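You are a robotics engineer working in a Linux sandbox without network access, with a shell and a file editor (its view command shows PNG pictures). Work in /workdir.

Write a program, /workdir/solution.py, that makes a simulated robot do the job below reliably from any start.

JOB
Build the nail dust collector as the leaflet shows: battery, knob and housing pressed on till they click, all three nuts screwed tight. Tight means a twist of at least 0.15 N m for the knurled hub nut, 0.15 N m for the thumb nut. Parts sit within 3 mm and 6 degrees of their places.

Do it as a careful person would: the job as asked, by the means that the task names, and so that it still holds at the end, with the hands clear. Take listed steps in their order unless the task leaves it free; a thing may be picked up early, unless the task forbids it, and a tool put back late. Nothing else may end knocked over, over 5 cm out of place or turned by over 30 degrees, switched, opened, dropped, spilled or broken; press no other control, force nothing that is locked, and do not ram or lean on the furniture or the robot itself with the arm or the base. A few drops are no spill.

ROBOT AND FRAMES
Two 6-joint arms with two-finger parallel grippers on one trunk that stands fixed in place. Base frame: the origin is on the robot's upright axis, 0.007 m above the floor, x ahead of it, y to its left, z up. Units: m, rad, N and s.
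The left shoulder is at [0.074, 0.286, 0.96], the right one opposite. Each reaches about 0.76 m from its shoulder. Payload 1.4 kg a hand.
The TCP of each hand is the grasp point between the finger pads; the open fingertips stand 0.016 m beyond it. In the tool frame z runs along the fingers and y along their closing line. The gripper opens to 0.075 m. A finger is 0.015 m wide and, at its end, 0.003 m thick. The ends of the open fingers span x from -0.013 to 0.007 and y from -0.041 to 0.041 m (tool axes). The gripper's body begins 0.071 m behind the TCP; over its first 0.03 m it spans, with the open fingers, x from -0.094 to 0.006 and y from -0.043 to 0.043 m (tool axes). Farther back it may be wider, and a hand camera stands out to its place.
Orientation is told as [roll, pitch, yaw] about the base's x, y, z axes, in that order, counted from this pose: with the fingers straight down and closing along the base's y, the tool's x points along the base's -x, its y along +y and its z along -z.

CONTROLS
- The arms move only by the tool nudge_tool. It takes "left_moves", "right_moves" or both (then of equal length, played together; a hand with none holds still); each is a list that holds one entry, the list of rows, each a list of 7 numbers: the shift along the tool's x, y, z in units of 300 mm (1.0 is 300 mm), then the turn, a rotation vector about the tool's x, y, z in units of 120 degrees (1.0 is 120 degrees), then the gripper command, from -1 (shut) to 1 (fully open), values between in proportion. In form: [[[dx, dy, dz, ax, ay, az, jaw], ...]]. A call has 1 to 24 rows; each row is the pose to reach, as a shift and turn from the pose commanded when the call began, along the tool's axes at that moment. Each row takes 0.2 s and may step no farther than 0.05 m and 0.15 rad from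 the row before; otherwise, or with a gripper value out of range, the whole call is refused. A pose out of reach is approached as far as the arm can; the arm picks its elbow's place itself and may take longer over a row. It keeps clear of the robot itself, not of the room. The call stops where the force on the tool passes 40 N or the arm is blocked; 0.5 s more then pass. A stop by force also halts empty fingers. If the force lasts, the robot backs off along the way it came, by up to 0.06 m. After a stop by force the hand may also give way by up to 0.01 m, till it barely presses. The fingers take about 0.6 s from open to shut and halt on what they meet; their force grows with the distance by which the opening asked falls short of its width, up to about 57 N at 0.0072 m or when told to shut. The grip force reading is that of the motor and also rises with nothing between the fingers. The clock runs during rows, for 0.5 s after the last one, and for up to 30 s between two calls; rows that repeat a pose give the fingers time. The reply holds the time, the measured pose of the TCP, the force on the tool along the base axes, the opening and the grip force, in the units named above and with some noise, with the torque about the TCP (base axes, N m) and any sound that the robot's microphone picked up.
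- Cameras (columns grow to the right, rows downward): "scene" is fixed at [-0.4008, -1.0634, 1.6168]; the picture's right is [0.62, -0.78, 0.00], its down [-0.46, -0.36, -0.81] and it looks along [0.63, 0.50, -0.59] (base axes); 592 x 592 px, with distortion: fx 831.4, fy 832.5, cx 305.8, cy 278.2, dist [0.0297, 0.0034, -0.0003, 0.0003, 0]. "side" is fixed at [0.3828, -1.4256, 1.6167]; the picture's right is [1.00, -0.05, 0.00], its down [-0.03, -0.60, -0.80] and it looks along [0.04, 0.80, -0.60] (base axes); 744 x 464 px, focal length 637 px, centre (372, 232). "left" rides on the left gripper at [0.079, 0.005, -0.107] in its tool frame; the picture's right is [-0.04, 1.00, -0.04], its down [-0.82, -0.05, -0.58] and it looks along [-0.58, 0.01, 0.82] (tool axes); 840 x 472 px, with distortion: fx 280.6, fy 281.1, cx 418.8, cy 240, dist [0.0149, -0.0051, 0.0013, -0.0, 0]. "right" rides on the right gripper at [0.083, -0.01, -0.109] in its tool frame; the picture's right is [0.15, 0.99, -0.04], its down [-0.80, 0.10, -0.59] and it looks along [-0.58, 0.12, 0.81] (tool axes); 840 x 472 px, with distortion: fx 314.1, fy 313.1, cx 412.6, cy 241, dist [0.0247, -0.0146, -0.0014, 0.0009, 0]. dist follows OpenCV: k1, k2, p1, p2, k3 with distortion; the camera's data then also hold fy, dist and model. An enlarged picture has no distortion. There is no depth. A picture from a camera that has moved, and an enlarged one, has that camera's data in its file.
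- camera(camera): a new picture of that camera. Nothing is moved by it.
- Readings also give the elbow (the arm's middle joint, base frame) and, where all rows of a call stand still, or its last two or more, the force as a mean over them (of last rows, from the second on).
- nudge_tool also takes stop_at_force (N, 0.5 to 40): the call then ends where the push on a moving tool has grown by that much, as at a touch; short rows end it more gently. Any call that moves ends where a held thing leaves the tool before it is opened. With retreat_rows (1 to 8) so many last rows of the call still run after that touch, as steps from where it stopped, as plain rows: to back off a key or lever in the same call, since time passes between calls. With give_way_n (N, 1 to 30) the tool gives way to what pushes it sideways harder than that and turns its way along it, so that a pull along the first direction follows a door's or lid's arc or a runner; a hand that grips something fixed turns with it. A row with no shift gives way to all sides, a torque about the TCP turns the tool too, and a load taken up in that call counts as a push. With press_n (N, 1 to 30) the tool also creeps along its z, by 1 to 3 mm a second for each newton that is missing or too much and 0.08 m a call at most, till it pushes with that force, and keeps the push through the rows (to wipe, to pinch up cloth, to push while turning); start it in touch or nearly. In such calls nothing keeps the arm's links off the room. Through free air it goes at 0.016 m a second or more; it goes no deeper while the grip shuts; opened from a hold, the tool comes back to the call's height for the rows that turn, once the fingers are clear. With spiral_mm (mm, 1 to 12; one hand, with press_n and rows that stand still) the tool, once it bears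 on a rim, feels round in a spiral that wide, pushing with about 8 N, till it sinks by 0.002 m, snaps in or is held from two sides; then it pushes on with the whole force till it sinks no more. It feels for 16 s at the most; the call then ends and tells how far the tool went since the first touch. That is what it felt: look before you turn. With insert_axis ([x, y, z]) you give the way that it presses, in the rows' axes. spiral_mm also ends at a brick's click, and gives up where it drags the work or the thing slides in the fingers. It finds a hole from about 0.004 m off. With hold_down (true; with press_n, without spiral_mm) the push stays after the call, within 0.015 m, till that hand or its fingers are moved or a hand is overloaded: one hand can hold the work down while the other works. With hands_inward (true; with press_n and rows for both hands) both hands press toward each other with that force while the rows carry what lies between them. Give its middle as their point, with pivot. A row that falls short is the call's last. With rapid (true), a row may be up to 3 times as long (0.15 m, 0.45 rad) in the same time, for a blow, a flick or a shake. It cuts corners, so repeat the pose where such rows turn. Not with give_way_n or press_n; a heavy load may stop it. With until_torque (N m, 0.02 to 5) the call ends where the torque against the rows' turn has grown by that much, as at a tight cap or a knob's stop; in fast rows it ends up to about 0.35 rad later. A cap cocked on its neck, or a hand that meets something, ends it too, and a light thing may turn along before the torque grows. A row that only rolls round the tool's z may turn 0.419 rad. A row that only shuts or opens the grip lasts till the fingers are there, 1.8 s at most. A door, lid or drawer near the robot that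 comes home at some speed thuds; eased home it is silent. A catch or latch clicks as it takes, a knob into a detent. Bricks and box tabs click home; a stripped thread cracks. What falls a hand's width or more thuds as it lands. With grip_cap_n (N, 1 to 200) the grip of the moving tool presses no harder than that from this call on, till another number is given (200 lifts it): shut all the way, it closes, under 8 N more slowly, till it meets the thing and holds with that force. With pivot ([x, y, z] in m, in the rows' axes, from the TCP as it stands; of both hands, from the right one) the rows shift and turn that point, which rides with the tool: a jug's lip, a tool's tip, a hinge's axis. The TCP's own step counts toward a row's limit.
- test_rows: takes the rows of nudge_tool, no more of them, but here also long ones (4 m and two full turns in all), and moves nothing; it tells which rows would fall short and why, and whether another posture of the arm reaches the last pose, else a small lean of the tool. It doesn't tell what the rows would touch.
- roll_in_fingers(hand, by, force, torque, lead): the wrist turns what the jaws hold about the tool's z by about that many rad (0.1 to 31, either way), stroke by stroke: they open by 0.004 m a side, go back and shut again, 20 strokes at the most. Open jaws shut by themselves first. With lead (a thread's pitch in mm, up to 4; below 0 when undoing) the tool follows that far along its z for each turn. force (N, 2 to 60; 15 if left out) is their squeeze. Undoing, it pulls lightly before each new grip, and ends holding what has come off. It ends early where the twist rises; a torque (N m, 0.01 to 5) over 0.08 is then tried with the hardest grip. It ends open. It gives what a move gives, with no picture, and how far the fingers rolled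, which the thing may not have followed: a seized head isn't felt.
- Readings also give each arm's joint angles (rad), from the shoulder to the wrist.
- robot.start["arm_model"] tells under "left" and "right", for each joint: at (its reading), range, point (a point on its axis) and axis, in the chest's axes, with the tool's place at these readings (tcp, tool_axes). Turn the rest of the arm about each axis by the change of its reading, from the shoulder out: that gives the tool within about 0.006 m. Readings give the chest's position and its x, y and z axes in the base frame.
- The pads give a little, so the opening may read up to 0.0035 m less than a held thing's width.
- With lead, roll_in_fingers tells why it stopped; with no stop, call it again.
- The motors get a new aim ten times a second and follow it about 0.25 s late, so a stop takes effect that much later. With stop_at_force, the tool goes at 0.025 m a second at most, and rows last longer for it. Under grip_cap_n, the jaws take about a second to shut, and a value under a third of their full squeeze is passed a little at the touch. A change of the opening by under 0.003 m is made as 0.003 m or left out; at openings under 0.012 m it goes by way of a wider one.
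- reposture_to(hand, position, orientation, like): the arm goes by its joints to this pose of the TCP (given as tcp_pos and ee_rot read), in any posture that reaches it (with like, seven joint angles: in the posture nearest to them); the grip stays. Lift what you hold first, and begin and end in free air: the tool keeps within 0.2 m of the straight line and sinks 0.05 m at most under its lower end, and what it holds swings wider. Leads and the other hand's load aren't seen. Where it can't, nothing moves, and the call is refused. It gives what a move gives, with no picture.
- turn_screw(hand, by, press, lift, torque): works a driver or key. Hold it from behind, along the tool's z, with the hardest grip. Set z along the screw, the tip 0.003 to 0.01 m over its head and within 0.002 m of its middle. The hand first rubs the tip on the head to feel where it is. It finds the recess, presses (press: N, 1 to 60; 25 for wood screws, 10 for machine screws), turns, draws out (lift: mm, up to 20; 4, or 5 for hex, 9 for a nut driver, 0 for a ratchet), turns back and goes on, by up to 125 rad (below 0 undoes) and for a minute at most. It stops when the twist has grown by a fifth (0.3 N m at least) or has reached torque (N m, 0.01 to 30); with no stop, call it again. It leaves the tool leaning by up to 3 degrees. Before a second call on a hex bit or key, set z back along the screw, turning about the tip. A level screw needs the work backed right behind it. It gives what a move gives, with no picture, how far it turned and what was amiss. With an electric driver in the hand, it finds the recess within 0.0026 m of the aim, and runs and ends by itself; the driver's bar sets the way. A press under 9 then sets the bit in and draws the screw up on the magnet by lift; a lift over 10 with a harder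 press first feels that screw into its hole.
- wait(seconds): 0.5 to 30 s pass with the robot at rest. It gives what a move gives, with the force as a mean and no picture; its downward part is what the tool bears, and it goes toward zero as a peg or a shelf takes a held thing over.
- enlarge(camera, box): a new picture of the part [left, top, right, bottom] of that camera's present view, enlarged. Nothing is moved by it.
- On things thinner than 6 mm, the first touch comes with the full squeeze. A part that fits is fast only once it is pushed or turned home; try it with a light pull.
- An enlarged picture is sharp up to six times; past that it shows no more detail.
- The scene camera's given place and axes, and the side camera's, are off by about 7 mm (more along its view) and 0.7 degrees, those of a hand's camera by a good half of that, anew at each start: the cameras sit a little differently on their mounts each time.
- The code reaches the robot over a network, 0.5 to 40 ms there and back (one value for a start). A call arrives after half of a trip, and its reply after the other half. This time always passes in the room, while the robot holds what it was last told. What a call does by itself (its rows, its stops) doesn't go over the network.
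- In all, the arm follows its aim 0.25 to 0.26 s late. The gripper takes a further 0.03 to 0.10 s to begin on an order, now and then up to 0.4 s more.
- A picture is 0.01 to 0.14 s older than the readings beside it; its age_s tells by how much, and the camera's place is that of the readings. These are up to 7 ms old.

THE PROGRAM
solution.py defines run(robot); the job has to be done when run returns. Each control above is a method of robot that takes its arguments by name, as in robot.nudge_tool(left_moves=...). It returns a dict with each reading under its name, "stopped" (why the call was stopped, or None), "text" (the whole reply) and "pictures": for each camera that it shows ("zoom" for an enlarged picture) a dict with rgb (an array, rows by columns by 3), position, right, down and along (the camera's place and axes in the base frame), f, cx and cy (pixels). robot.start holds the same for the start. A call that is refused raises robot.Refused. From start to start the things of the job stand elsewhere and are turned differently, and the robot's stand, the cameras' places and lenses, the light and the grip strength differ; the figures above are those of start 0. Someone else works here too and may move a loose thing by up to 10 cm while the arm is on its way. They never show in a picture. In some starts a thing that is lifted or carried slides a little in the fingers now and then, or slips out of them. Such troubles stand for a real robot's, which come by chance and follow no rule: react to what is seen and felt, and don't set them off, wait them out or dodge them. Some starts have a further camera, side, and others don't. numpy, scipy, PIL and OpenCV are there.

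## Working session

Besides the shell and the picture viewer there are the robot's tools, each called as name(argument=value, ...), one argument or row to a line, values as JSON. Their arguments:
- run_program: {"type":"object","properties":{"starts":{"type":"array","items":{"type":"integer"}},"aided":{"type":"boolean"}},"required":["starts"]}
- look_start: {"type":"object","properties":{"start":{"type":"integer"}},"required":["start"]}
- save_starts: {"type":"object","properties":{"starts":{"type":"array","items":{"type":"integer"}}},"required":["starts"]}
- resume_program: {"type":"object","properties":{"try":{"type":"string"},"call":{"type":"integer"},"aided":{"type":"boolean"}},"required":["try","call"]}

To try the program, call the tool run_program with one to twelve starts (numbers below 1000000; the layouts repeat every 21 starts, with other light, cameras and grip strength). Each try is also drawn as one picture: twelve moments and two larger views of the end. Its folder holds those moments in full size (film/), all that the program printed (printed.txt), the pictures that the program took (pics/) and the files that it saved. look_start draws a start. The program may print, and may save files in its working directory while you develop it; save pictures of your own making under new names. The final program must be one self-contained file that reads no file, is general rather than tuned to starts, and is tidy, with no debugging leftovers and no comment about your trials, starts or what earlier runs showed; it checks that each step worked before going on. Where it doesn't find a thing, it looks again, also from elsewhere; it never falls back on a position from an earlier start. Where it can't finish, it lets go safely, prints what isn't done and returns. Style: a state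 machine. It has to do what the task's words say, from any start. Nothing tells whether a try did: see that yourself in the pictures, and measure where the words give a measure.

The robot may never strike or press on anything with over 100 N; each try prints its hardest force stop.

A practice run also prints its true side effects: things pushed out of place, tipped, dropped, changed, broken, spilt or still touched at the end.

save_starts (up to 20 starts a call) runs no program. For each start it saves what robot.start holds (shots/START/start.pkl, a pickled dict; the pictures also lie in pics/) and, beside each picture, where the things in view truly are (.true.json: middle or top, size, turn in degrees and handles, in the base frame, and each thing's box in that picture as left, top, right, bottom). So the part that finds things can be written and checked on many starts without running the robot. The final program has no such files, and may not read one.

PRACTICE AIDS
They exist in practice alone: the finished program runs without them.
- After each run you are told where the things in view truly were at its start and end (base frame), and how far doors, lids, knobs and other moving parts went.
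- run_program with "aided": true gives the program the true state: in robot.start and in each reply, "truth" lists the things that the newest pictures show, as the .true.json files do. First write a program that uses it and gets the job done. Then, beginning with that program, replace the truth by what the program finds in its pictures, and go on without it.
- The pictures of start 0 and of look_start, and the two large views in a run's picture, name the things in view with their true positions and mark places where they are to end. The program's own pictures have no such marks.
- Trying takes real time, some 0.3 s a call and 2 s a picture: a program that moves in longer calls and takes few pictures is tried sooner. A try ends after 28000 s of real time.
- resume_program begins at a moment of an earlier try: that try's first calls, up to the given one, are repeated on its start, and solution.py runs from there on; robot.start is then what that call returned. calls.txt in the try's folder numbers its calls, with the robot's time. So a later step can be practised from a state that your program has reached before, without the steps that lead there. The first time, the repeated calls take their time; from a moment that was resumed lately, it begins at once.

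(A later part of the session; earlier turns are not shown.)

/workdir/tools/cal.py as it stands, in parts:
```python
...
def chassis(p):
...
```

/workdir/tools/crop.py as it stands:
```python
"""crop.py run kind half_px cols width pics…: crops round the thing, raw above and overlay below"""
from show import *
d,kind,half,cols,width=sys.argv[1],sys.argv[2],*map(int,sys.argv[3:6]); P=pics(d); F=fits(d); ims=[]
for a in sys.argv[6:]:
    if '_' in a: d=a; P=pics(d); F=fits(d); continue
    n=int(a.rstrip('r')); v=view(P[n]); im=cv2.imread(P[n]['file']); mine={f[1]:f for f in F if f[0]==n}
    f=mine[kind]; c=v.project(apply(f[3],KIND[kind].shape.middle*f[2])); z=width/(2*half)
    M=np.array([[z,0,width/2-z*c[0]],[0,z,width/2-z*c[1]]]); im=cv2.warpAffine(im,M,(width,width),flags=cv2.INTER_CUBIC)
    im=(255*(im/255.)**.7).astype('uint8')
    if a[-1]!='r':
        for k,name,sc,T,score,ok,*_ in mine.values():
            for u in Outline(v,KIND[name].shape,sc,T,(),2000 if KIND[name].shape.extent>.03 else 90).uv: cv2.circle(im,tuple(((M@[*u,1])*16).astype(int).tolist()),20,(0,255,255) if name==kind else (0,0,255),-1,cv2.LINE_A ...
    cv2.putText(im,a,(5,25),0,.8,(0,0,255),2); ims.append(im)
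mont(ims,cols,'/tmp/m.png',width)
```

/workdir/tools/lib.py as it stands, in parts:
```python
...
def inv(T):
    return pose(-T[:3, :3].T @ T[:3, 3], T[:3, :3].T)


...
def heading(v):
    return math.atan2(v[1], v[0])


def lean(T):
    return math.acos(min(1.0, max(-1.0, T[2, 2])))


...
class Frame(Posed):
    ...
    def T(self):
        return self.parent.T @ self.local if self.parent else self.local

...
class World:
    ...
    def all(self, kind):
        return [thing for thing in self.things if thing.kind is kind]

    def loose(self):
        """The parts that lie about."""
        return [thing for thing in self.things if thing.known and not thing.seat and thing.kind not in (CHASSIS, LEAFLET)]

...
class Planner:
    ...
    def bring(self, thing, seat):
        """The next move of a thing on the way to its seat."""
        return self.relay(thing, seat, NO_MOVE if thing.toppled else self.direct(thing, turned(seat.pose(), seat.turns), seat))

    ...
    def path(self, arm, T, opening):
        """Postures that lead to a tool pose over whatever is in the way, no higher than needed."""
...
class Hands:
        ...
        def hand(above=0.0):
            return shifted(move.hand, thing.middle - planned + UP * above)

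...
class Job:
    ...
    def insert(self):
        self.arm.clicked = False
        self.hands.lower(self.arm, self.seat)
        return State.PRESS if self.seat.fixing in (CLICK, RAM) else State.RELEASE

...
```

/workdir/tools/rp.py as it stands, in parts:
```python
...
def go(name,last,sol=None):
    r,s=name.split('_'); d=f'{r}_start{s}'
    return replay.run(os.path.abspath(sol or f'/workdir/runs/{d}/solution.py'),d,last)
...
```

```bash
cd /workdir && ./sm 022 9; ./lg 022_177 325 420 'STATE|SETB|held|sight . damper|mv l|exam'
```

```text
022_start171 L3 [102 p56 177s] END 1 15  0.946 cpu 107 real 303 knoR ! ! ! ! !
   [84 p56 70s] choose no battery is in sight and in reach
   [88 p56 92s] choose no battery is in sight and in reach
   [92 p56 114s] choose no battery is in sight and in reach
   [96 p56 135s] choose no battery is in sight and in reach
   [100 p56 156s] choose no battery is in sight and in reach
022_start172 L4 [943 p324 1182s] END 15 15  0.927 cpu 97 real 2419 knoR batR~ batR ! batR ! batR damR damR damR damL~ damR motR impR nutR houL~ houR griR griR~ filR griR nutR nutR
   [120 p64 111s] carry the right arm was stopped: stopped in row 8 (right hand): the held thing left the tool; the commanded pose is now the mea
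   [156 p81 139s] insert the battery could not be lined up
022_start173 L5 [948 p324 1202s] END 15 15  0.959 cpu 97 real 2551 knoR batR~ batR damR damR damL damL~ damR motR impL nutR~ nutR houL griR griR~ filR griR nutR nutR
022_start174 L6 [967 p330 1207s] END 15 15  0.932 cpu 110 real 2369 knoR batR~ batR damR damL~ damR damR damR motR impL~ impR nutR ! houL~ houR griR griR~ filR griR nutR nutR
   [520 p201 590s] grasp the housing is not where it was expected
022_start177 L9 [374 p168 448s] END 5 15  0.929 cpu 116 real 702 knoR batR~ batR damR~ damL damR ! damL ! damL~ damR ! ! ! ! !
   [248 p119 242s] grasp the damper is not where it was expected
   [286 p138 280s] insert the damper is not where it was expected
   [356 p168 354s] choose no damper is in sight and in reach
   [360 p168 372s] choose no damper is in sight and in reach
   [364 p168 392s] choose no damper is in sight and in reach
   [368 p168 410s] choose no damper is in sight and in reach
   [372 p168 429s] choose no damper is in sight and in reach
022_start178 L10 [1281 p420 1726s] END 15 15  0.949 cpu 140 real 3221 motR~ chaR~ filR~ knoR~ knoR batR~ batR damL damR ! ! damR~ damR damL~ damR damL~ damR motR impL nutR ! filR~ houL griR~ griR griR~ filR griR nutR nutR~ nutR ! ! !
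   [290 p127 288s] insert the damper is not where it was expected
   [323 p140 336s] grasp the damper is not where it was expected
   [703 p260 882s] grasp the right arm was stopped: stopped in row 3 (right hand): the held thing left the tool; the commanded pose is now the me
   [1159 p400 1483s] screw the thumb nut is not where it was expected
   [1193 p407 1548s] screw the thumb nut is not where it was expected
   [1217 p412 1594s] screw the thumb nut is not where it was expected
022_start180 L12 [936 p308 1256s] END 15 15  0.987 cpu 97 real 2450 knoR batR~ batR ! ! damR~ ! damR damR damL~ damR damL~ damR motR impR nutR houR griR griR~ filR griR nutR nutR~ nutR
   [142 p75 133s] approach the damper is not where it was expected
   [167 p84 166s] grasp no way to go on with this part
   [188 p90 190s] grasp the right arm was stopped: stopped in row 3 (right hand): the held thing left the tool; the commanded pose is now the mea
022_start181 L13 [1209 p418 1511s] END 15 15  1.024 cpu 125 real 3189 knoR batR~ batR ! batR~ batR ! batR ! batR~ batR damR ! damR damR damR damR motR impR nutR houL~ houR griR griR~ filR griR nutR nutR
   [124 p67 113s] insert the battery could not be lined up
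   [164 p81 149s] insert the battery could not be lined up
   [237 p116 201s] insert the battery did not go into its seat
   [311 p141 273s] carry the right arm was stopped: stopped in row 7 (right hand): the held thing left the tool; the commanded pose is now the me
022_start183 L15 [984 p340 1226s] END 15 15  0.972 cpu 110 real 2501 knoR batL~ batR~ batR damL damL damL damL motL impL nutR houL griR griR~ filR griL nutL nutR ! nutR
   [846 p303 1006s] carry the right arm was stopped: stopped in row 4 (right hand): the held thing left the tool; the commanded pose is now the m
022_start184 L16 [1011 p330 1367s] END 15 15  0.985 cpu 103 real 2717 knoR batR~ batR damR damR damL~ damR damL~ damR motR impR nutR houL~ houR griR griR~ filR griR nutR nutR
022_start186 L18 [894 p339 1014s] END 10 15  0.963 cpu 107 real 1993 knoR~ chaR~ knoR batR~ batR~ batR damR damR damL damR~ damR motL impL nutR houL griR ! griR ! griR~ griR ! griR ! griR~ griR ! griR~
   [671 p250 812s] press the right arm was stopped: stopped in row 2 (right hand): the force on the tool passed its limit at 40 N (the readings a
   [711 p268 844s] press the right arm was stopped: stopped in row 2 (right hand): the force on the tool passed its limit at 43 N (the readings a
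   [776 p294 904s] press no click was heard under the grille
   [818 p313 939s] press no click was heard under the grille
   [881 p338 997s] press no click was heard under the grille
022_start187 L19 [383 p172 377s] END 7 15  0.942 cpu 50 real 636 knoR batR~ batR damR~ damR damR damR damL~ damR motR ! impR ! impR~ ! impR~ ! impR~ ! impR~ !
   [354 p162 345s] grasp the impeller is not where it was expected
   [360 p164 352s] insert the impeller is not where it was expected
   [366 p166 359s] set_down the impeller is not where it was expected
   [372 p168 365s] set_down the impeller is not where it was expected
   [378 p170 370s] set_down the impeller is not where it was expected
   [383 p172 377s] finish the impeller is not where it was expected
326 p154  sight r damper ok 0.75 sh 0.61 su 5 [-0.3 0. -0.1 -0.9 12.4 0.3] err [2.8 2.9 -0.4] tilt 1/0 
326 p154  STATE carry damper damper right cost 1.2 seat r 0.43 tilt 13 w 11 
327 p154  STATE insert damper 
328 p155  sight r damper NO 0.71 sh 0.61 su 2 [0. 0. 0. 0. 0. 0.] err [3.9 -1.3 -1.7] tilt 0/1 
328 p155  held damper ok 0.62/0.75 err [3.9 -1.3 -1.7] tilt 0/1 
330 p156  sight r damper NO 0.71 sh 0.61 su 2 [0. 0. 0. 0. 0. 0.] err [3.6 -0.4 -1.8] tilt 0/1 
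330 p156  held damper ok 0.63/0.75 err [3.6 -0.4 -1.8] tilt 0/1 
332 p157  sight r damper NO 0.71 sh 0.61 su 2 [0. 0. 0. 0. 0. 0.] err [3.5 -0.9 -1.7] tilt 0/1 
332 p157  held damper ok 0.62/0.75 err [3.5 -0.9 -1.7] tilt 0/1 
334 p158  sight r damper NO 0.73 sh 0.61 su 2 [0. 0. 0. 0. 0. 0.] err [4.5 -1. -1.7] tilt 0/1 
334 p158  held damper ok 0.62/0.75 err [4.5 -1. -1.7] tilt 0/1 
336 p159  sight r damper ok 0.72 sh 0.61 su 2 [0. 0. -0.2 -1.5 21.8 0.4] err [4.5 -1.1 -1.9] tilt 1/1 
336 p159  held damper ok 0.60/0.72 err [4.5 -1.1 -1.9] tilt 1/1 
338 p160  sight r damper NO 0.73 sh 0.61 su 1 [0. 0. 0. 0. 0. 0.] err [3.8 -0.8 -1.2] tilt 2/1 
338 p160  held damper ok 0.64/0.72 err [3.8 -0.8 -1.2] tilt 2/1 
340 p161  sight r damper NO 0.71 sh 0.61 su 1 [0. 0. 0. 0. 0. 0.] err [4.1 -1. -1.4] tilt 1/2 
340 p161  held damper ok 0.63/0.72 err [4.1 -1. -1.4] tilt 1/2 
342 p162  sight r damper NO 0.71 sh 0.61 su 1 [0. 0. 0. 0. 0. 0.] err [3.6 -0. -1.3] tilt 1/2 
342 p162  held damper ok 0.63/0.72 err [3.6 -0. -1.3] tilt 1/2 
344 p163  sight r damper NO 0.72 sh 0.61 su 1 [0. 0. 0. 0. 0. 0.] err [3.6 -0.5 -1.5] tilt 1/2 
344 p163  held damper ok 0.65/0.72 err [3.6 -0.5 -1.5] tilt 1/2 
346 p164  sight r damper NO 0.71 sh 0.61 su 1 [0. 0. 0. 0. 0. 0.] err [4.2 -0.2 -2.1] tilt 0/2 
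346 p164  held damper ok 0.63/0.72 err [4.2 -0.2 -2.1] tilt 0/2 
348 p165  sight r damper NO 0.71 sh 0.61 su 1 [0. 0. 0. 0. 0. 0.] err [3.9 0.3 -1.7] tilt 0/2 
348 p165  held damper ok 0.63/0.72 err [3.9 0.3 -1.7] tilt 0/2 
350 p166  held damper ok 0.80/0.72 err [3.8 0.4 -2.6] tilt 0/2 
352 p167  held damper ok 0.80/0.72 err [3.7 -0.4 -2.1] tilt 0/2 
352 p167  STATE release damper 
356 p168  sight r damper ok 0.80 sh 0.86 su 1 [-0.2 0.1 0. -1.4 -31.1 0.5] err [2.7 0.6 -2.1] tilt 2/0 
356 p168  STATE check damper 
356 p168  STATE choose damper scale 0.929 cpu 46 real 576 
356 p168  SETBACK choose no damper is in sight and in reach 
356 p168  STATE recover damper 
360 p168  STATE choose damper scale 0.929 cpu 59 real 601 
360 p168  SETBACK choose no damper is in sight and in reach 
360 p168  STATE recover damper 
364 p168  STATE choose damper scale 0.929 cpu 73 real 630 
364 p168  SETBACK choose no damper is in sight and in reach 
364 p168  STATE recover damper 
368 p168  STATE choose damper scale 0.929 cpu 87 real 656 
368 p168  SETBACK choose no damper is in sight and in reach 
368 p168  STATE recover damper 
372 p168  STATE choose damper scale 0.929 cpu 102 real 685 
372 p168  SETBACK choose no damper is in sight and in reach 
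372 p168  STATE finish damper scale 0.929 cpu 116 real 702 
```

```bash
cd /workdir && ./lg 022_177 238 292 'STATE|SETB|held|sight . damper|mv l|exam|CALL'
```

```text
240 p114  mv l 15 F [-2.1 -0.2 1.3] w 29.2 0.0 z 0.825 
241 p115  exam left damper ok 0.95 sh 1.00 [562.7 352.8 742.9] err [7.5 -3.6 -1.2] tilt 0/0 
242 p115  mv l 3 F [0.4 -0.1 0.8] w 29.2 0.0 z 0.7843 
243 p116  sight l damper ok 0.93 sh 1.00 su 0 [0.9 0.2 0.5 -3.9 1.8 7.6] err [7.8 -4.2 -1.5] tilt 0/0 
244 p116  mv l 5 F [-0.4 -0.4 -0.3] w 29.2 0.0 z 0.783 
245 p117  sight l damper ok 0.93 sh 1.00 su 0 [-1. -0.1 -0.1 0.2 4. -0.] err [7.6 -3.2 -1.3] tilt 0/0 
245 p117  STATE grasp damper 
246 p117  mv l 5 F [6.5 1.1 -0.9] w 29.2 0.1 z 0.7592 
247 p118  sight l damper NO 0.00 sh 0.00 su 0 [0. 0. 0. 0. 0. 0.] err [7.6 -3.2 -1.3] tilt 0/0 
248 p119  sight l damper NO 0.00 sh 0.00 su 0 [0. 0. 0. 0. 0. 0.] err [7.6 -3.2 -1.3] tilt 0/0 
248 p119  SETBACK grasp the damper is not where it was expected 
248 p119  STATE recover damper 
250 p119  mv l 2 F [2.0 0.8 0.2] w 29.2 0.0 z 0.7579 
251 p119  mv l 3 F [-2.4 -0.3 0.6] w 38.2 0.0 z 0.759 
252 p119  mv l 9 F [4.6 0.1 -0.9] w 38.2 0.1 z 0.8279 
252 p119  STATE search damper 
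257 p124  exam left damper ok 0.95 sh 1.00 [566.9 356.2 734.4] err [8.8 -4. -0.9] tilt 0/0 
257 p124  STATE choose damper scale 0.929 cpu 35 real 419 
257 p124  STATE approach damper damper left cost 6.3 [400. -135.] r 0.51 tilt 28 w 13 
258 p124  mv l 18 F [-3.8 -1.0 -0.7] w 29.2 0.0 z 0.8393 
259 p124  mv l 7 F [-2.1 -0.7 1.3] w 29.2 0.0 z 0.8254 
260 p125  exam left damper ok 0.91 sh 1.00 [568.8 349. 743.1] err [6.8 -1.7 -1.3] tilt 0/0 
261 p125  mv l 4 F [-0.2 -0.2 0.5] w 29.2 0.2 z 0.7815 
262 p126  sight l damper ok 0.91 sh 1.00 su 2 [0.2 -0.4 0.5 1.6 15.6 4.9] err [7.1 -2.3 -1.5] tilt 1/0 
262 p126  STATE grasp damper 
263 p126  mv l 5 F [-1.6 0.5 1.3] w 29.2 0.2 z 0.7578 
264 p127  sight l damper ok 0.86 sh 1.00 su 1 [-0.5 -0.8 -0.2 10.2 3. 17.9] err [7. -2.6 -1.2] tilt 1/0 
265 p127  mv l 3 F [-0.5 0.0 -0.6] w 29.2 0.0 z 0.7548 
266 p127  mv l 12 F [2.0 -0.1 0.2] w 11.5 2.3 z 0.753 
267 p127  mv l 3 F [-0.1 0.3 -1.0] w 11.5 2.3 z 0.7803 
268 p128  sight l damper ok 0.66 sh 0.67 su 7 [-1.8 0.5 0.2 -17.8 -2.7 8.9] err [6.7 -2.2 -0.6] tilt 2/2 
268 p128  STATE carry damper damper left cost 5.9 seat r 0.51 tilt 27 w 12 
269 p128  mv l 18 F [-2.0 1.4 -0.5] w 11.5 2.3 z 0.8106 
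270 p128  mv l 1 F [-1.2 0.9 0.4] w 11.5 2.2 z 0.8106 
270 p128  STATE insert damper 
271 p129  held damper ok 0.63/0.66 err [3.2 -0.4 -0.4] tilt 1/1 
272 p129  mv l 5 F [-4.9 3.5 -0.6] w 11.3 2.0 z 0.7857 
273 p130  sight l damper ok 0.75 sh 0.59 su 1 [0.5 -0.2 -1.2 4.5 25.9 -2.] err [2.5 1.1 -0.7] tilt 2/1 
273 p130  held damper ok 0.55/0.75 err [2.5 1.1 -0.7] tilt 2/1 
274 p130  mv l 3 F [2.3 -2.4 -0.9] w 11.3 1.2 z 0.7885 
275 p131  held damper ok 0.69/0.75 err [2.3 0.3 -0.3] tilt 0/3 
276 p131  mv l 4 F [1.7 -1.1 -0.2] w 11.3 1.5 z 0.7863 
277 p132  held damper ok 0.73/0.75 err [2.1 0.7 0.] tilt 0/3 
278 p132  mv l 4 F [0.4 -0.2 0.0] w 10.6 0.1 z 0.7836 
279 p133  sight l damper NO 0.42 sh 0.71 su 27 [0. 0. 0. 0. 0. 0.] err [-8.6 16.8 16.7] tilt 0/180 
279 p133  held damper NO 0.05/0.75 err [-8.6 16.8 16.7] tilt 0/180 
280 p134  sight l damper ok 0.71 sh 0.60 su 35 [10.1 -0.6 -3.7 2.3 140.6 -10.4] err [-16.4 23.4 15.] tilt 8/180 
280 p134  held damper ok 0.06/0.71 err [-16.4 23.4 15.] tilt 8/180 
281 p134  mv l 1 F [0.5 -0.9 -1.0] w 10.6 0.1 z 0.7835 
282 p135  sight l damper NO 0.86 sh 0.60 su 57 [0. 0. 0. 0. 0. 0.] err [-17.6 24.1 14.5] tilt 8/180 
282 p135  held damper NO 0.08/0.71 err [-17.6 24.1 14.5] tilt 8/180 
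283 p136  sight l damper ok 0.84 sh 0.60 su 30 [-2.3 -0.1 1.1 -10.4 -161.9 -0.8] err [-16.4 22.9 14.5] tilt 1/180 
283 p136  held damper ok 0.15/0.84 err [-16.4 22.9 14.5] tilt 1/180 
284 p136  mv l 4 F [-2.1 1.9 -0.6] w 10.6 0.1 z 0.8019 
285 p137  sight l damper NO 0.15 sh 1.00 su 18 [0. 0. 0. 0. 0. 0.] err [-6. 15. 33.1] tilt 0/180 
285 p137  held damper NO 0.04/0.84 err [-6. 15. 33.1] tilt 0/180 
286 p138  sight l damper ok 0.90 sh 0.76 su 47 [19.2 -0.3 0.7 -4.4 -19.8 -4.4] err [-18.6 26. 23.4] tilt 1/180 
286 p138  held damper ok 0.06/0.90 err [-18.6 26. 23.4] tilt 1/180 
286 p138  SETBACK insert the damper is not where it was expected 
286 p138  STATE recover damper 
288 p139  sight l damper ok 0.89 sh 0.82 su 27 [-0.4 -0.2 1.3 0.3 -1.6 -4.] err [-18.1 25. 22.5] tilt 1/180 
288 p139  held damper ok 0.06/0.89 err [-18.1 25. 22.5] tilt 1/180 
289 p139  mv l 2 F [-1.8 1.1 1.2] w 10.6 0.0 z 0.8021 
290 p139  mv l 3 F [-0.7 0.7 -0.1] w 19.6 0.1 z 0.8016 
291 p139  mv l 9 F [4.1 -3.5 0.8] w 19.6 0.1 z 0.8713 
291 p139  STATE search damper 
```

```bash
cd /workdir && export OMP_NUM_THREADS=1 && cat tools/rp.py && cat > /tmp/t.py <<'E'
import sys; sys.path.insert(0,'/workdir/tools')
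import rp, numpy as np
m=rp.go('022_177',356)
J=m.JOB; w=J.world; P=J.planner
np.set_printoptions(precision=1,suppress=True)
for t in w.all(m.DAMPER): print(t.known, bool(t.seat), (m.inv(w.chassis.T)@t.T)[:3,3]*1e3/t.scale, m.lean(t.T)/m.DEG)
t=[t for t in w.loose() if t.kind is m.DAMPER][0]
print('chassis',w.chassis.T[:3,3]*1e3, m.heading(w.chassis.T[:3,0])/m.DEG)
for g in (16,12,9,7,5):
    m.PICK_GAP=g*1e-3
    mv=P.bring(t,J.seat); print(g,mv.cost, mv and (mv.arm.side, np.degrees(np.arccos(-mv.hand[2,2]))))
E
python /tmp/t.py 2>&1 | tail -12
```

```text
"""rp.py RUN_START last_call [solution]: replays and draws the believed world to /tmp/m.png; importable"""
import sys,os; sys.path.insert(0,'/workdir/tools')
import replay,cv2,top,numpy as np
def go(name,last,sol=None):
    r,s=name.split('_'); d=f'{r}_start{s}'
    return replay.run(os.path.abspath(sol or f'/workdir/runs/{d}/solution.py'),d,last)
if __name__=='__main__':
    S=go(sys.argv[1],int(sys.argv[2]),*sys.argv[3:]); J=S.JOB; w=J.world
    cv2.imwrite('/tmp/m.png',top.top(w,[J.move.thing.body(J.move.goal)] if J.move.arm else []))
    for b in w.boards: print(b.T[:3,3]*1e3,b.half*2,S.heading(b.T[:3,0])/S.DEG)
    print([(t['centre'],t['size'],t['yaw']) for t in S.REC.start.get('truth') or [] if 'board' in t['name']])
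stop at 357
quit
True True [-68.  40.  12.] 0.525529166957469
True False [ 32.  -27.1  11.6] 1.2530761210908512
True True [-67.9 -40.   12.1] 0.25279306337868734
True True [ 12.  -40.   12.1] 0.29360020086901867
chassis [538.3 -74.  737.6] -88.12618914656927
16 inf Move(cost=inf, arm=None, thing=None, hand=None, width=None, source=None, goal=None, seat=None)
12 inf Move(cost=inf, arm=None, thing=None, hand=None, width=None, source=None, goal=None, seat=None)
9 inf Move(cost=inf, arm=None, thing=None, hand=None, width=None, source=None, goal=None, seat=None)
7 inf Move(cost=inf, arm=None, thing=None, hand=None, width=None, source=None, goal=None, seat=None)
5 inf Move(cost=inf, arm=None, thing=None, hand=None, width=None, source=None, goal=None, seat=None)
```

```bash
cd /workdir && cat src/40_belief.py | sed -n 1,102p; grep -n "^def \|^[A-Z_, ]* = " src/00_geometry.py src/10_arm.py src/20_shape.py src/30_vision.py
```

```text
# ---------------------------------------------------------------- what is believed about all poses

class Belief:
    """One error-state Kalman filter for the arms' faults, the cameras' mounts, the kit's size and all poses."""
    SIZE = 200

    def __init__(self):
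        self.P = np.zeros((self.SIZE, self.SIZE))
        self.members, self.used, self.scale = [], 0, 1.0
        self.states = self.enlist(self, [0.05])

    def enlist(self, member, sigmas):
        states = self.used + np.arange(len(sigmas))
        self.P[states, states] = np.square(sigmas)
        self.members.append(member)
        self.used += len(sigmas)
        return states

    def correct(self, change):
        self.scale *= math.exp(change[0])

    def update(self, H, information, residual, pull=0.0):
        """residual() is what was measured less what is believed."""
        PH = self.P @ H.T
        gain = PH @ np.linalg.inv(np.eye(len(H)) + information @ H @ PH)
        done = np.zeros(self.SIZE)
        for _ in range(2):
            change = gain @ (information @ (residual() + H @ done) + pull) - done
            done += change
            for member in self.members:
                member.correct(change[member.states])
        self.P -= gain @ information @ PH.T
        self.P = (self.P + self.P.T) / 2


class Posed:
    """Something with a pose T, and a jacobian that tells how the filter's state nudges it."""
    scaled = False

    def seen_from(self, other):
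        return inv(other.T) @ self.T

    def jacobian_from(self, other):
        T = other.T
        return twice(T[:3, :3].T) @ (self.jacobian() - lever(self.T[:3, 3] - T[:3, 3]) @ other.jacobian())


class Frame(Posed):
    """An uncertain pose that rides on a parent, or stands in the base frame."""

    def __init__(self, belief, parent, local, sigmas):
        self.belief, self.parent, self.local = belief, parent, local
        self.states = belief.enlist(self, sigmas)

    @property
    def T(self):
        return self.parent.T @ self.local if self.parent else self.local

    def correct(self, change):
        self.local = nudged(self.local, change)

    def jacobian(self):
        J, R = np.zeros((6, Belief.SIZE)), np.eye(3)
        if self.parent:
            R = self.parent.T[:3, :3]
            J = lever(R @ self.local[:3, 3]) @ self.parent.jacobian()
        J[:, self.states] = twice(R)
        return J

    def attach(self, parent):
        H, P = self.jacobian_from(parent), self.belief.P
        self.local, self.parent = self.seen_from(parent), parent
        P[self.states] = H @ P
        P[:, self.states] = P @ H.T

    def loosen(self, sigmas, about=None):
        """It may have moved by so much, along its parent's axes and about a point in its parent's frame."""
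        L = np.eye(6) if about is None else lever(self.local[:3, 3] - about)
        self.belief.P[np.ix_(self.states, self.states)] += L @ np.diag(sigmas ** 2) @ L.T

    def put(self, parent, T, sigmas):
        self.parent, self.local = parent, inv(parent.T) @ T
        self.belief.P[self.states] = self.belief.P[:, self.states] = 0.0
        self.loosen(sigmas)

    def pin(self, local, sigmas):
        """Takes it as measured that the frame has this pose on its parent."""
        self.belief.update(self.jacobian_from(self.parent), np.diag(sigmas ** -2.0), lambda: gap(local, self.local))


def camera_pose(picture):
    U, _, V = np.linalg.svd(np.array([picture["right"], picture["down"], picture["along"]]).T)
    return pose(picture["position"], U @ V)


class Camera(Frame):
    def __init__(self, belief, name, picture, arm=None):
        self.name, self.whole = name, View(picture)
        self.given = inv(arm.reading) @ camera_pose(picture) if arm else camera_pose(picture)
        super().__init__(belief, arm, self.given, spread(5, 0.4) if arm else spread(9, 0.7))
src/00_geometry.py:12:MM = 1e-3
src/00_geometry.py:13:DEG = math.pi / 180
src/00_geometry.py:14:UP = np.array([0.0, 0.0, 1.0])
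src/00_geometry.py:19:def rot_x(a):
src/00_geometry.py:24:def rot_y(a):
src/00_geometry.py:29:def rot_z(a):
src/00_geometry.py:34:def rot_exp(w):
src/00_geometry.py:38:def rot_log(R):
src/00_geometry.py:46:def pose(p=(0, 0, 0), R=None):
src/00_geometry.py:47:    T = np.eye(4)
src/00_geometry.py:54:def inv(T):
src/00_geometry.py:58:def apply(T, points):
src/00_geometry.py:62:def shifted(T, d):
src/00_geometry.py:66:def raised(T, dz):
src/00_geometry.py:70:def nudged(T, d):
src/00_geometry.py:72:    R = rot_exp(d[3:6]) @ T[:3, :3]
src/00_geometry.py:76:def gap(A, B):
src/00_geometry.py:81:def norm(v):
src/00_geometry.py:85:def unit(v):
src/00_geometry.py:90:def wrap(a, period=2 * math.pi):
src/00_geometry.py:94:def heading(v):
src/00_geometry.py:98:def lean(T):
src/00_geometry.py:102:def hand_axes(yaw, tilt):
src/00_geometry.py:107:def twice(R):
src/00_geometry.py:111:def lever(r):
src/00_geometry.py:113:    L = np.eye(6)
src/00_geometry.py:118:def spread(shift, turn):
src/10_arm.py:5:SHOULDER_OUT, UPPER_ARM, FOREARM, ELBOW_CRANK, WRIST_LINK = 0.02, 0.264, 0.25224, 0.24017, 0.074
src/10_arm.py:6:WRIST_TO_TCP = np.array([0.044, 0.0, 0.1663])
src/10_arm.py:7:JOINT_LOW = np.array([-2.58, -1.53, 0.40, -1.53, -1.53, -2.05])
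src/10_arm.py:8:JOINT_HIGH = np.array([2.58, 2.05, 3.05, 1.53, 1.53, 2.05])
src/10_arm.py:11:def forward(base, q):
src/10_arm.py:26:def inverse(base, T):
src/10_arm.py:28:    R = T[..., :3, :3]
src/10_arm.py:42:def leeway(q):
src/20_shape.py:4:BLACK, SLATE, GREY, WHITE, STEEL, BLUE, PINK, GREEN, BRASS, PAPER, HOLE, CREASE = range(12)
src/20_shape.py:7:def rectangle(x, y, z):
src/20_shape.py:61:            R = rot_z(a)
src/20_shape.py:155:def separation(a, b, limit):
src/30_vision.py:5:def ramp(x, low, high):
src/30_vision.py:9:def likeness(rgb, material):
src/30_vision.py:36:def contrast(inside, outside):
src/30_vision.py:42:def edge_response(inside, outside, material, step):
src/30_vision.py:123:def edge_candidates(view, outline, step, count, depth):
src/30_vision.py:141:def edge_jacobian(view, outline, T):
src/30_vision.py:180:def search(view, shape, scale, poses, radius, others=(), best=3, cells=70):
```

```bash
cd /workdir && ./lg 022_181 100 126 'STATE|SETB|held|sight . batt|fit|CALL'; echo; ./lg 022_181 205 240 'STATE|SETB|fit|CALL'; echo; ./lg 022_172 134 158 'STATE|SETB|fit|CALL|sight . batt'
```

```text
101 p57  sight r battery ok 0.88 sh 0.96 su 0 [0.5 0.4 -0.4 -1.9 2.7 -3.7] err [-3.8 3.4 1.] tilt 0/0 
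101 p57  STATE grasp battery 
103 p58  sight r battery ok 0.87 sh 0.97 su 1 [0.7 0.3 0.5 -0.7 -0.1 4.9] err [-4.1 3.6 0.6] tilt 0/0 
107 p59  sight r battery ok 0.87 sh 0.92 su 1 [0.2 -0.2 0.4 2.4 -0.3 4.1] err [-3.9 2.8 1.6] tilt 0/0 
107 p59  STATE carry battery battery right cost 0.3 seat r 0.32 tilt 7 w 34 
108 p59  STATE insert battery 
109 p60  sight r battery NO 0.75 sh 0.92 su 0 [0. 0. 0. 0. 0. 0.] err [-3.2 3.7 0.8] tilt 0/1 
109 p60  held battery ok 0.74/0.87 err [-3.2 3.7 0.8] tilt 0/1 
109 p60  fit [0.8 0.5 34. -3. -2.4 9.4] lag [-1. -1. -0.8] F [-3.1 0.7 -1.5] 
111 p61  sight r battery ok 0.84 sh 0.92 su 5 [2.9 -0.7 -1.9 7.8 37.8 -3.2] err [-5.4 4.2 2.] tilt 2/0 
111 p61  held battery ok 0.61/0.84 err [-5.4 4.2 2.] tilt 2/0 
111 p61  fit [-4.5 0.3 18.2 3.4 43.5 1.3] lag [0.1 -1. -0.5] F [1.4 -0.2 0.7] 
113 p62  held battery ok 0.78/0.84 err [-5.2 4.1 2.5] tilt 1/2 
113 p62  fit [-2.5 0.1 15.8 0.9 11. -2.5] lag [1.8 -1.1 0.6] F [3.7 -0.5 -0.3] 
115 p63  sight r battery ok 0.85 sh 0.92 su 3 [1.5 -0.6 -1.3 6.1 15.1 -3.1] err [-6.1 4.1 2.8] tilt 1/2 
115 p63  held battery ok 0.64/0.85 err [-6.1 4.1 2.8] tilt 1/2 
115 p63  fit [-3.7 0.1 17.2 -1. 21.5 -0.] lag [2.9 -1.2 1.3] F [1.3 0.4 -0.3] 
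117 p64  held battery ok 0.78/0.85 err [-6.9 4. 2.7] tilt 1/2 
117 p64  fit [-3.5 0.1 17. -0.7 15.7 -0.5] lag [5.6 -1.1 1.5] F [-1.6 0.6 -0.9] 
119 p65  sight r battery ok 0.82 sh 0.92 su 3 [0.8 -0.4 -0.7 4.6 8.8 7.] err [-7.3 3.8 3.5] tilt 1/3 
119 p65  held battery ok 0.69/0.82 err [-7.3 3.8 3.5] tilt 1/3 
119 p65  fit [-4.1 -0.1 17.8 -2.6 20.4 -7.8] lag [7.9 -1.3 1.4] F [-2. -0.8 0.6] 
121 p66  held battery ok 0.82/0.82 err [-6.7 3.5 3.4] tilt 0/3 
121 p66  fit [-4.3 -0.2 17.8 3.5 7.9 -4.3] lag [11.7 -0.9 0.9] F [1.2 0.6 1.4] 
123 p67  sight r battery NO 0.70 sh 0.92 su 0 [0. 0. 0. 0. 0. 0.] err [-7.1 3.9 3.1] tilt 2/5 
123 p67  held battery ok 0.66/0.82 err [-7.1 3.9 3.1] tilt 2/5 
123 p67  fit [8.1 -3.4 18.5 -10.2 -26.8 1.3] lag [4.9 0.4 -0.4] F [2.3 0.7 2.9] 
124 p67  SETBACK insert the battery could not be lined up 
124 p67  STATE recover battery 

205 p100  fit [1.1 -1. 17.7 -4.4 0.6 -1.8] lag [-0.4 2.4 -5.6] F [2.9 -1. 8.1] 
207 p101  fit [-0.5 -0.4 18.6 -1.5 5.5 -0.8] lag [0.6 2.5 0.3] F [-1. -0.2 -2.1] 
209 p102  fit [-0.6 -0.6 17.9 -2.6 1.2 -1.7] lag [0.5 2.7 -1.7] F [2. -0.6 2.3] 
211 p103  fit [-0.5 -0.5 17.6 -2.7 0. -1.5] lag [0.3 2.2 -4.1] F [1.8 -1.2 6.7] 
213 p104  fit [0. 0.2 19.6 0.9 -0.7 -0.3] lag [-0.8 1.7 -0.6] F [3.5 -0.9 -1.7] 
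215 p105  fit [-0.2 -0.1 18.7 1.8 -0.3 -0.9] lag [-0.3 2.1 -1.3] F [2.2 0.3 -1.4] 
217 p106  fit [-0.5 -0.5 17.8 0.8 -0.5 -0.6] lag [0.6 1.8 -3.1] F [0.4 -0.9 2.6] 
219 p107  fit [-0.4 -0.4 17.5 0.8 -0.6 -0.5] lag [1. 1.2 -5.6] F [-2.1 0.4 5.4] 
221 p108  fit [-0.2 -0.4 17.1 1.6 -0.5 -0.5] lag [1.4 1.5 -7.7] F [-3.7 0. 10.3] 
223 p109  fit [-0.7 -0.2 18.6 1.9 1.1 0.] lag [0.9 1. -0.3] F [-2.3 -0.5 -0.9] 
225 p110  fit [-0.5 -0.2 18.4 2.2 1.2 -0.1] lag [1.1 1.6 -1.] F [-3.1 -1.7 -1.1] 
227 p111  fit [-0.3 -0.4 18. 1.1 3.8 -0.2] lag [1. 1.9 -3.5] F [-0.5 -1.6 2.3] 
229 p112  fit [-0.3 -0.6 17.6 -2.4 -4.4 2.8] lag [1.4 2.6 -5.7] F [2.1 -1.3 8.9] 
231 p113  fit [-0.6 -0.4 18.6 -1.7 -3.4 3.4] lag [1.1 2.6 0.] F [0.6 -0.5 -1.4] 
233 p114  fit [-0.2 -0.3 18.3 -3.6 -2.8 3.4] lag [1.3 2.4 -2.4] F [-2.7 -0.9 0.6] 
235 p115  fit [-0.1 -0.6 17.4 -3.9 2.2 0.7] lag [1.4 3.1 -4.2] F [-3.2 -1.1 3.8] 
237 p116  fit [0. -0.5 17.1 -4.6 1.5 -0.2] lag [1.8 3. -6.5] F [-2.8 -1.1 6.6] 
237 p116  SETBACK insert the battery did not go into its seat 
237 p116  STATE recover battery 
240 p116  STATE choose battery scale 1.021 cpu 32 real 437 
240 p116  STATE carry battery battery right cost 5.0 [355. -345.] r 0.45 tilt 10 w 34 

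135 p72  sight r battery ok 0.81 sh 0.76 su 0 [-0.1 -0.7 0.3 1.7 -0.6 3.7] err [16.9 2. -2.4] tilt 1/0 
139 p73  sight r battery ok 0.67 sh 0.79 su 1 [-0.1 -0.2 0. 8.1 -0.7 15.] err [17.7 3.7 -2.3] tilt 1/0 
139 p73  STATE carry battery battery right cost 0.4 seat r 0.43 tilt 6 w 31 
140 p73  STATE insert battery 
141 p74  fit [-0.2 2.8 32.8 1.5 -1.5 0.1] lag [0.2 -1.5 -1.2] F [-2.9 0. -0.5] 
143 p75  fit [-0.7 -1.1 16.8 0.4 1.1 -0.1] lag [0.7 -0.2 -2.2] F [-0.1 0. 0.2] 
145 p76  sight r battery ok 0.81 sh 0.74 su 5 [2.6 -0.3 -2.1 -4.6 37.4 -9.6] err [14.6 2.2 -1.2] tilt 2/0 
145 p76  fit [-3.5 -1.9 16.7 -4.3 40.7 10.7] lag [1.4 0. -1.] F [-2.4 -1.2 -0.2] 
147 p77  sight r battery NO 0.63 sh 0.92 su 6 [0. 0. 0. 0. 0. 0.] err [15.6 2.6 -1.6] tilt 1/2 
147 p77  fit [-1. -1.5 15.4 -0.9 8.3 3.6] lag [1.5 0.6 -0.1] F [1.4 -0.2 -0.3] 
149 p78  sight r battery NO 0.68 sh 0.74 su 7 [0. 0. 0. 0. 0. 0.] err [15.6 2.6 -1.8] tilt 1/2 
149 p78  fit [-1. -1.4 15.2 -0.7 8.3 3.5] lag [2.1 1.5 0.4] F [0. 0.3 0.5] 
151 p79  sight r battery ok 0.74 sh 0.73 su 3 [-2.4 0.4 1.3 -3.9 -43.1 1.5] err [16.6 3.1 -2.6] tilt 3/3 
151 p79  fit [3. 0.1 14.4 11.7 -46.6 -5.4] lag [1.9 1. 1.] F [1.6 0.8 -0.6] 
153 p80  fit [1.7 1.1 17.1 2.2 -9.3 -3.4] lag [1.1 0.6 -0.8] F [-2.4 -0.5 -0.5] 
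155 p81  fit [2. 1.4 15.9 0.3 -3.7 -2.6] lag [-0.3 -0.4 -0.6] F [-2.9 -1.1 -1.1] 
156 p81  SETBACK insert the battery could not be lined up 
156 p81  STATE recover battery 
```

```bash
cd /workdir && ./lg 022_181 140 204 'STATE|SETB|held|sight . batt|fit|CALL'; python tools/crop.py 022_start181 battery 230 4 1600 59 61 63 67 75 76 78 116
```

```text
141 p71  sight r battery ok 0.84 sh 0.95 su 0 [1.1 0.5 -0. -1.5 4.2 -0.4] err [-3.4 3.7 0.4] tilt 0/0 
141 p71  STATE grasp battery 
143 p72  sight r battery ok 0.85 sh 0.97 su 1 [0.5 -0.2 0.6 0.6 1.1 0.2] err [-3.5 3.6 -0.1] tilt 0/0 
147 p73  sight r battery ok 0.87 sh 0.92 su 1 [-0.8 -0.2 -0. 3.4 -2.9 2.6] err [-3.4 3. 1.] tilt 0/0 
147 p73  STATE carry battery battery right cost 0.3 seat r 0.33 tilt 6 w 34 
148 p73  STATE insert battery 
149 p74  sight r battery NO 0.68 sh 0.92 su 0 [0. 0. 0. 0. 0. 0.] err [-1.8 3.7 0.2] tilt 1/0 
149 p74  held battery ok 0.66/0.87 err [-1.8 3.7 0.2] tilt 1/0 
149 p74  fit [2.7 2. 33.3 4.1 -5. 9.6] lag [-1.6 -0.2 -1.5] F [-2.8 0.4 -1.3] 
151 p75  sight r battery ok 0.84 sh 0.92 su 7 [3.1 -0.9 -2.3 9.9 39.4 -4.3] err [-4.4 3.6 2.] tilt 2/0 
151 p75  held battery ok 0.64/0.84 err [-4.4 3.6 2.] tilt 2/0 
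151 p75  fit [-5. 0.9 19.1 1.4 44.2 3.1] lag [-0.2 -0.8 -1.5] F [-2.2 0.2 -0.7] 
153 p76  held battery ok 0.79/0.84 err [-5. 3.6 2.7] tilt 1/2 
153 p76  fit [-3. -0.1 15.9 -4.2 12.5 -1.6] lag [1.8 -0.6 -0.6] F [1.1 0.6 -1.1] 
155 p77  sight r battery ok 0.79 sh 0.92 su 3 [2. -0.5 -1.6 3.1 23.1 -0.3] err [-7.1 3.3 3.8] tilt 1/2 
155 p77  held battery ok 0.63/0.79 err [-7.1 3.3 3.8] tilt 1/2 
155 p77  fit [-4.3 -0.1 17.9 5.7 24.9 -3.] lag [3.6 -0.4 -0.1] F [1.7 1.1 -1.3] 
157 p78  held battery ok 0.77/0.79 err [-6.2 3.8 3.4] tilt 1/3 
157 p78  fit [-4.2 0.1 17.6 2.3 15.6 -3.3] lag [7.2 -1.4 -0.5] F [0.9 0.4 0.8] 
159 p79  held battery ok 0.78/0.79 err [-6.8 4. 3.3] tilt 1/3 
159 p79  fit [-4. 0.1 17.5 -0.2 14. -0.6] lag [10.2 -2.1 -0.8] F [-1.5 -0.7 0.8] 
161 p80  sight r battery NO 0.78 sh 0.92 su 2 [0. 0. 0. 0. 0. 0.] err [-6.6 3.9 3.4] tilt 1/3 
161 p80  held battery ok 0.71/0.79 err [-6.6 3.9 3.4] tilt 1/3 
161 p80  fit [-3.7 0.1 17.6 0.2 12.2 -2.2] lag [13.4 -1.6 -1.2] F [-0.2 1.1 3.4] 
163 p81  held battery ok 0.72/0.79 err [-6.6 4. 3.4] tilt 1/3 
163 p81  fit [-3.8 0. 17.5 0.1 12.3 1.] lag [16.7 -1.8 -1.4] F [-2. -0.1 3.1] 
164 p81  SETBACK insert the battery could not be lined up 
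164 p81  STATE recover battery 
167 p81  STATE choose battery scale 1.021 cpu 26 real 313 
167 p81  STATE carry battery battery right cost 1.5 seat r 0.45 tilt 10 w 34 
168 p81  STATE insert battery 
169 p82  sight r battery NO 0.78 sh 0.92 su 10 [0. 0. 0. 0. 0. 0.] err [-6.4 4.4 3.1] tilt 0/4 
169 p82  held battery ok 0.62/0.79 err [-6.4 4.4 3.1] tilt 0/4 
169 p82  fit [0.7 -0.7 33.3 -1.5 -0.8 3.3] lag [-0.6 0. -1.] F [-0.5 0.2 -1.3] 
171 p83  sight r battery NO 0.69 sh 0.92 su 2 [0. 0. 0. 0. 0. 0.] err [-6.9 4.1 2.8] tilt 0/4 
171 p83  held battery ok 0.60/0.79 err [-6.9 4.1 2.8] tilt 0/4 
171 p83  fit [-0.7 -0.3 17.9 -5.1 0.9 5.3] lag [0.3 -0.5 -1.5] F [0.2 -0.5 -0.1] 
173 p84  sight r battery NO 0.69 sh 0.92 su 1 [0. 0. 0. 0. 0. 0.] err [-6.9 3.9 2.6] tilt 0/4 
173 p84  held battery ok 0.62/0.79 err [-6.9 3.9 2.6] tilt 0/4 
173 p84  fit [-0.8 -0.4 17.7 -3.6 1.6 4.] lag [0.7 0.4 -4.2] F [-0.8 0.9 5.] 
175 p85  sight r battery NO 0.70 sh 0.77 su 7 [0. 0. 0. 0. 0. 0.] err [-6.7 4.1 2.3] tilt 0/4 
175 p85  held battery ok 0.60/0.79 err [-6.7 4.1 2.3] tilt 0/4 
175 p85  fit [-0.5 -0.3 17.5 -3.8 2.2 4.1] lag [1.1 0.2 -6.5] F [-1. -1. 9.7] 
177 p86  sight r battery NO 0.69 sh 0.92 su 8 [0. 0. 0. 0. 0. 0.] err [-6.9 4. 3.1] tilt 0/4 
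177 p86  held battery ok 0.56/0.79 err [-6.9 4. 3.1] tilt 0/4 
177 p86  fit [0.3 -0.4 20.2 -4.7 1.4 1.1] lag [-0.5 -0.2 -1.7] F [1.4 -0.2 -0.7] 
179 p87  sight r battery NO 0.72 sh 0.92 su 10 [0. 0. 0. 0. 0. 0.] err [-6.6 4.6 2.8] tilt 0/4 
179 p87  held battery ok 0.61/0.79 err [-6.6 4.6 2.8] tilt 0/4 
179 p87  fit [-0.4 -0.7 17.9 -4.2 2.9 -2.8] lag [-0. 0.7 -2.3] F [-1.8 -0.7 -0.8] 
181 p88  sight r battery NO 0.68 sh 0.92 su 0 [0. 0. 0. 0. 0. 0.] err [-6.8 4.5 2.5] tilt 0/4 
181 p88  held battery ok 0.62/0.79 err [-6.8 4.5 2.5] tilt 0/4 
181 p88  fit [-0.3 -0.8 17.6 -4.4 -4.4 -1.] lag [0.8 1.5 -4.5] F [1.2 -1.2 6.6] 
183 p89  sight r battery NO 0.67 sh 0.92 su 7 [0. 0. 0. 0. 0. 0.] err [-7.3 4.2 3.] tilt 0/4 
183 p89  held battery ok 0.58/0.79 err [-7.3 4.2 3.] tilt 0/4 
183 p89  fit [-0.9 0. 19.1 -1.6 -1.8 0.] lag [0.5 0.7 -0.4] F [4.1 -0.7 -2.2] 
185 p90  sight r battery NO 0.71 sh 0.92 su 8 [0. 0. 0. 0. 0. 0.] err [-6.4 4.4 3.] tilt 0/4 
185 p90  held battery ok 0.59/0.79 err [-6.4 4.4 3.] tilt 0/4 
185 p90  fit [-0.1 0.2 19.1 0.5 2.5 -1.] lag [0.8 0.4 -1.5] F [-2.8 0.5 -0.5] 
187 p91  sight r battery NO 0.74 sh 0.92 su 13 [0. 0. 0. 0. 0. 0.] err [-7.1 4.7 2.9] tilt 0/3 
187 p91  held battery ok 0.60/0.79 err [-7.1 4.7 2.9] tilt 0/3 
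187 p91  fit [0.2 -0.5 18. -0.2 6.8 -1.2] lag [0.9 0.7 -3.2] F [-2.3 -0.9 0.7] 
189 p92  sight r battery NO 0.68 sh 0.92 su 1 [0. 0. 0. 0. 0. 0.] err [-6.1 4.6 2.6] tilt 0/4 
189 p92  held battery ok 0.61/0.79 err [-6.1 4.6 2.6] tilt 0/4 
189 p92  fit [0.2 -0.6 17.8 0.8 2.3 -1.2] lag [1.4 1.6 -5.4] F [0.3 -0.2 7.2] 
191 p93  sight r battery NO 0.71 sh 0.92 su 9 [0. 0. 0. 0. 0. 0.] err [-6.8 4. 4.] tilt 0/3 
191 p93  held battery ok 0.60/0.79 err [-6.8 4. 4.] tilt 0/3 
191 p93  fit [-0.5 -0.1 19.2 3.5 4.6 -0.3] lag [1.5 1.8 -0.3] F [-0.6 -0.3 -1.2] 
193 p94  sight r battery NO 0.68 sh 0.92 su 1 [0. 0. 0. 0. 0. 0.] err [-6.7 4.6 2.8] tilt 0/4 
193 p94  held battery ok 0.60/0.79 err [-6.7 4.6 2.8] tilt 0/4 
193 p94  fit [-0.3 -0.6 17.9 1.7 -4.2 -0.5] lag [1.4 1.6 -1.9] F [2. -0.7 2.9] 
195 p95  sight r battery NO 0.69 sh 0.92 su 1 [0. 0. 0. 0. 0. 0.] err [-6.5 4.9 2.4] tilt 0/4 
195 p95  held battery ok 0.61/0.79 err [-6.5 4.9 2.4] tilt 0/4 
195 p95  fit [-0. -0.5 17.6 1.5 -3.2 -0.6] lag [1.4 1.2 -4.] F [-3.5 -0.3 4.7] 
197 p96  sight r battery NO 0.68 sh 0.92 su 1 [0. 0. 0. 0. 0. 0.] err [-6.4 5.1 2.3] tilt 0/4 
197 p96  held battery ok 0.59/0.79 err [-6.4 5.1 2.3] tilt 0/4 
197 p96  fit [0. -0.4 17.4 1.8 -3.3 -0.9] lag [1.3 1.3 -6.4] F [-0.9 -0.2 8.4] 
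199 p97  sight r battery NO 0.67 sh 0.74 su 12 [0. 0. 0. 0. 0. 0.] err [-7. 4.6 3.5] tilt 1/4 
199 p97  held battery ok 0.59/0.79 err [-7. 4.6 3.5] tilt 1/4 
199 p97  fit [1.6 0. 20.7 1.1 -6.6 -1.4] lag [-0.9 0.5 -2.1] F [-0.2 0.1 -0.8] 
201 p98  sight r battery NO 0.73 sh 0.92 su 10 [0. 0. 0. 0. 0. 0.] err [-6.3 5. 2.9] tilt 0/4 
201 p98  held battery ok 0.60/0.79 err [-6.3 5. 2.9] tilt 0/4 
201 p98  fit [1.1 -1. 18. -4.6 2.2 -1.7] lag [-0.5 0.9 -2.8] F [-0.4 -0.9 1.7] 
203 p99  sight r battery NO 0.73 sh 0.92 su 10 [0. 0. 0. 0. 0. 0.] err [-6.3 5.1 2.9] tilt 0/4 
203 p99  held battery ok 0.60/0.79 err [-6.3 5.1 2.9] tilt 0/4 
203 p99  fit [1.1 -1. 18. -4.6 2.1 -1.7] lag [-0.5 1.6 -3.4] F [-0.1 -0.1 2.1] 
```

View /tmp/m.png

```text
read_image /tmp/m.png failed: ret.returncode=1, ret.stderr=b'convert: the picture is 6400x3200 pixels; each side may be at most 4096\n'
```

```bash
cd /workdir && python tools/crop.py 022_start181 battery 230 4 460 59 61 63 67 73 75 77 116
```

```text
(no output)
```

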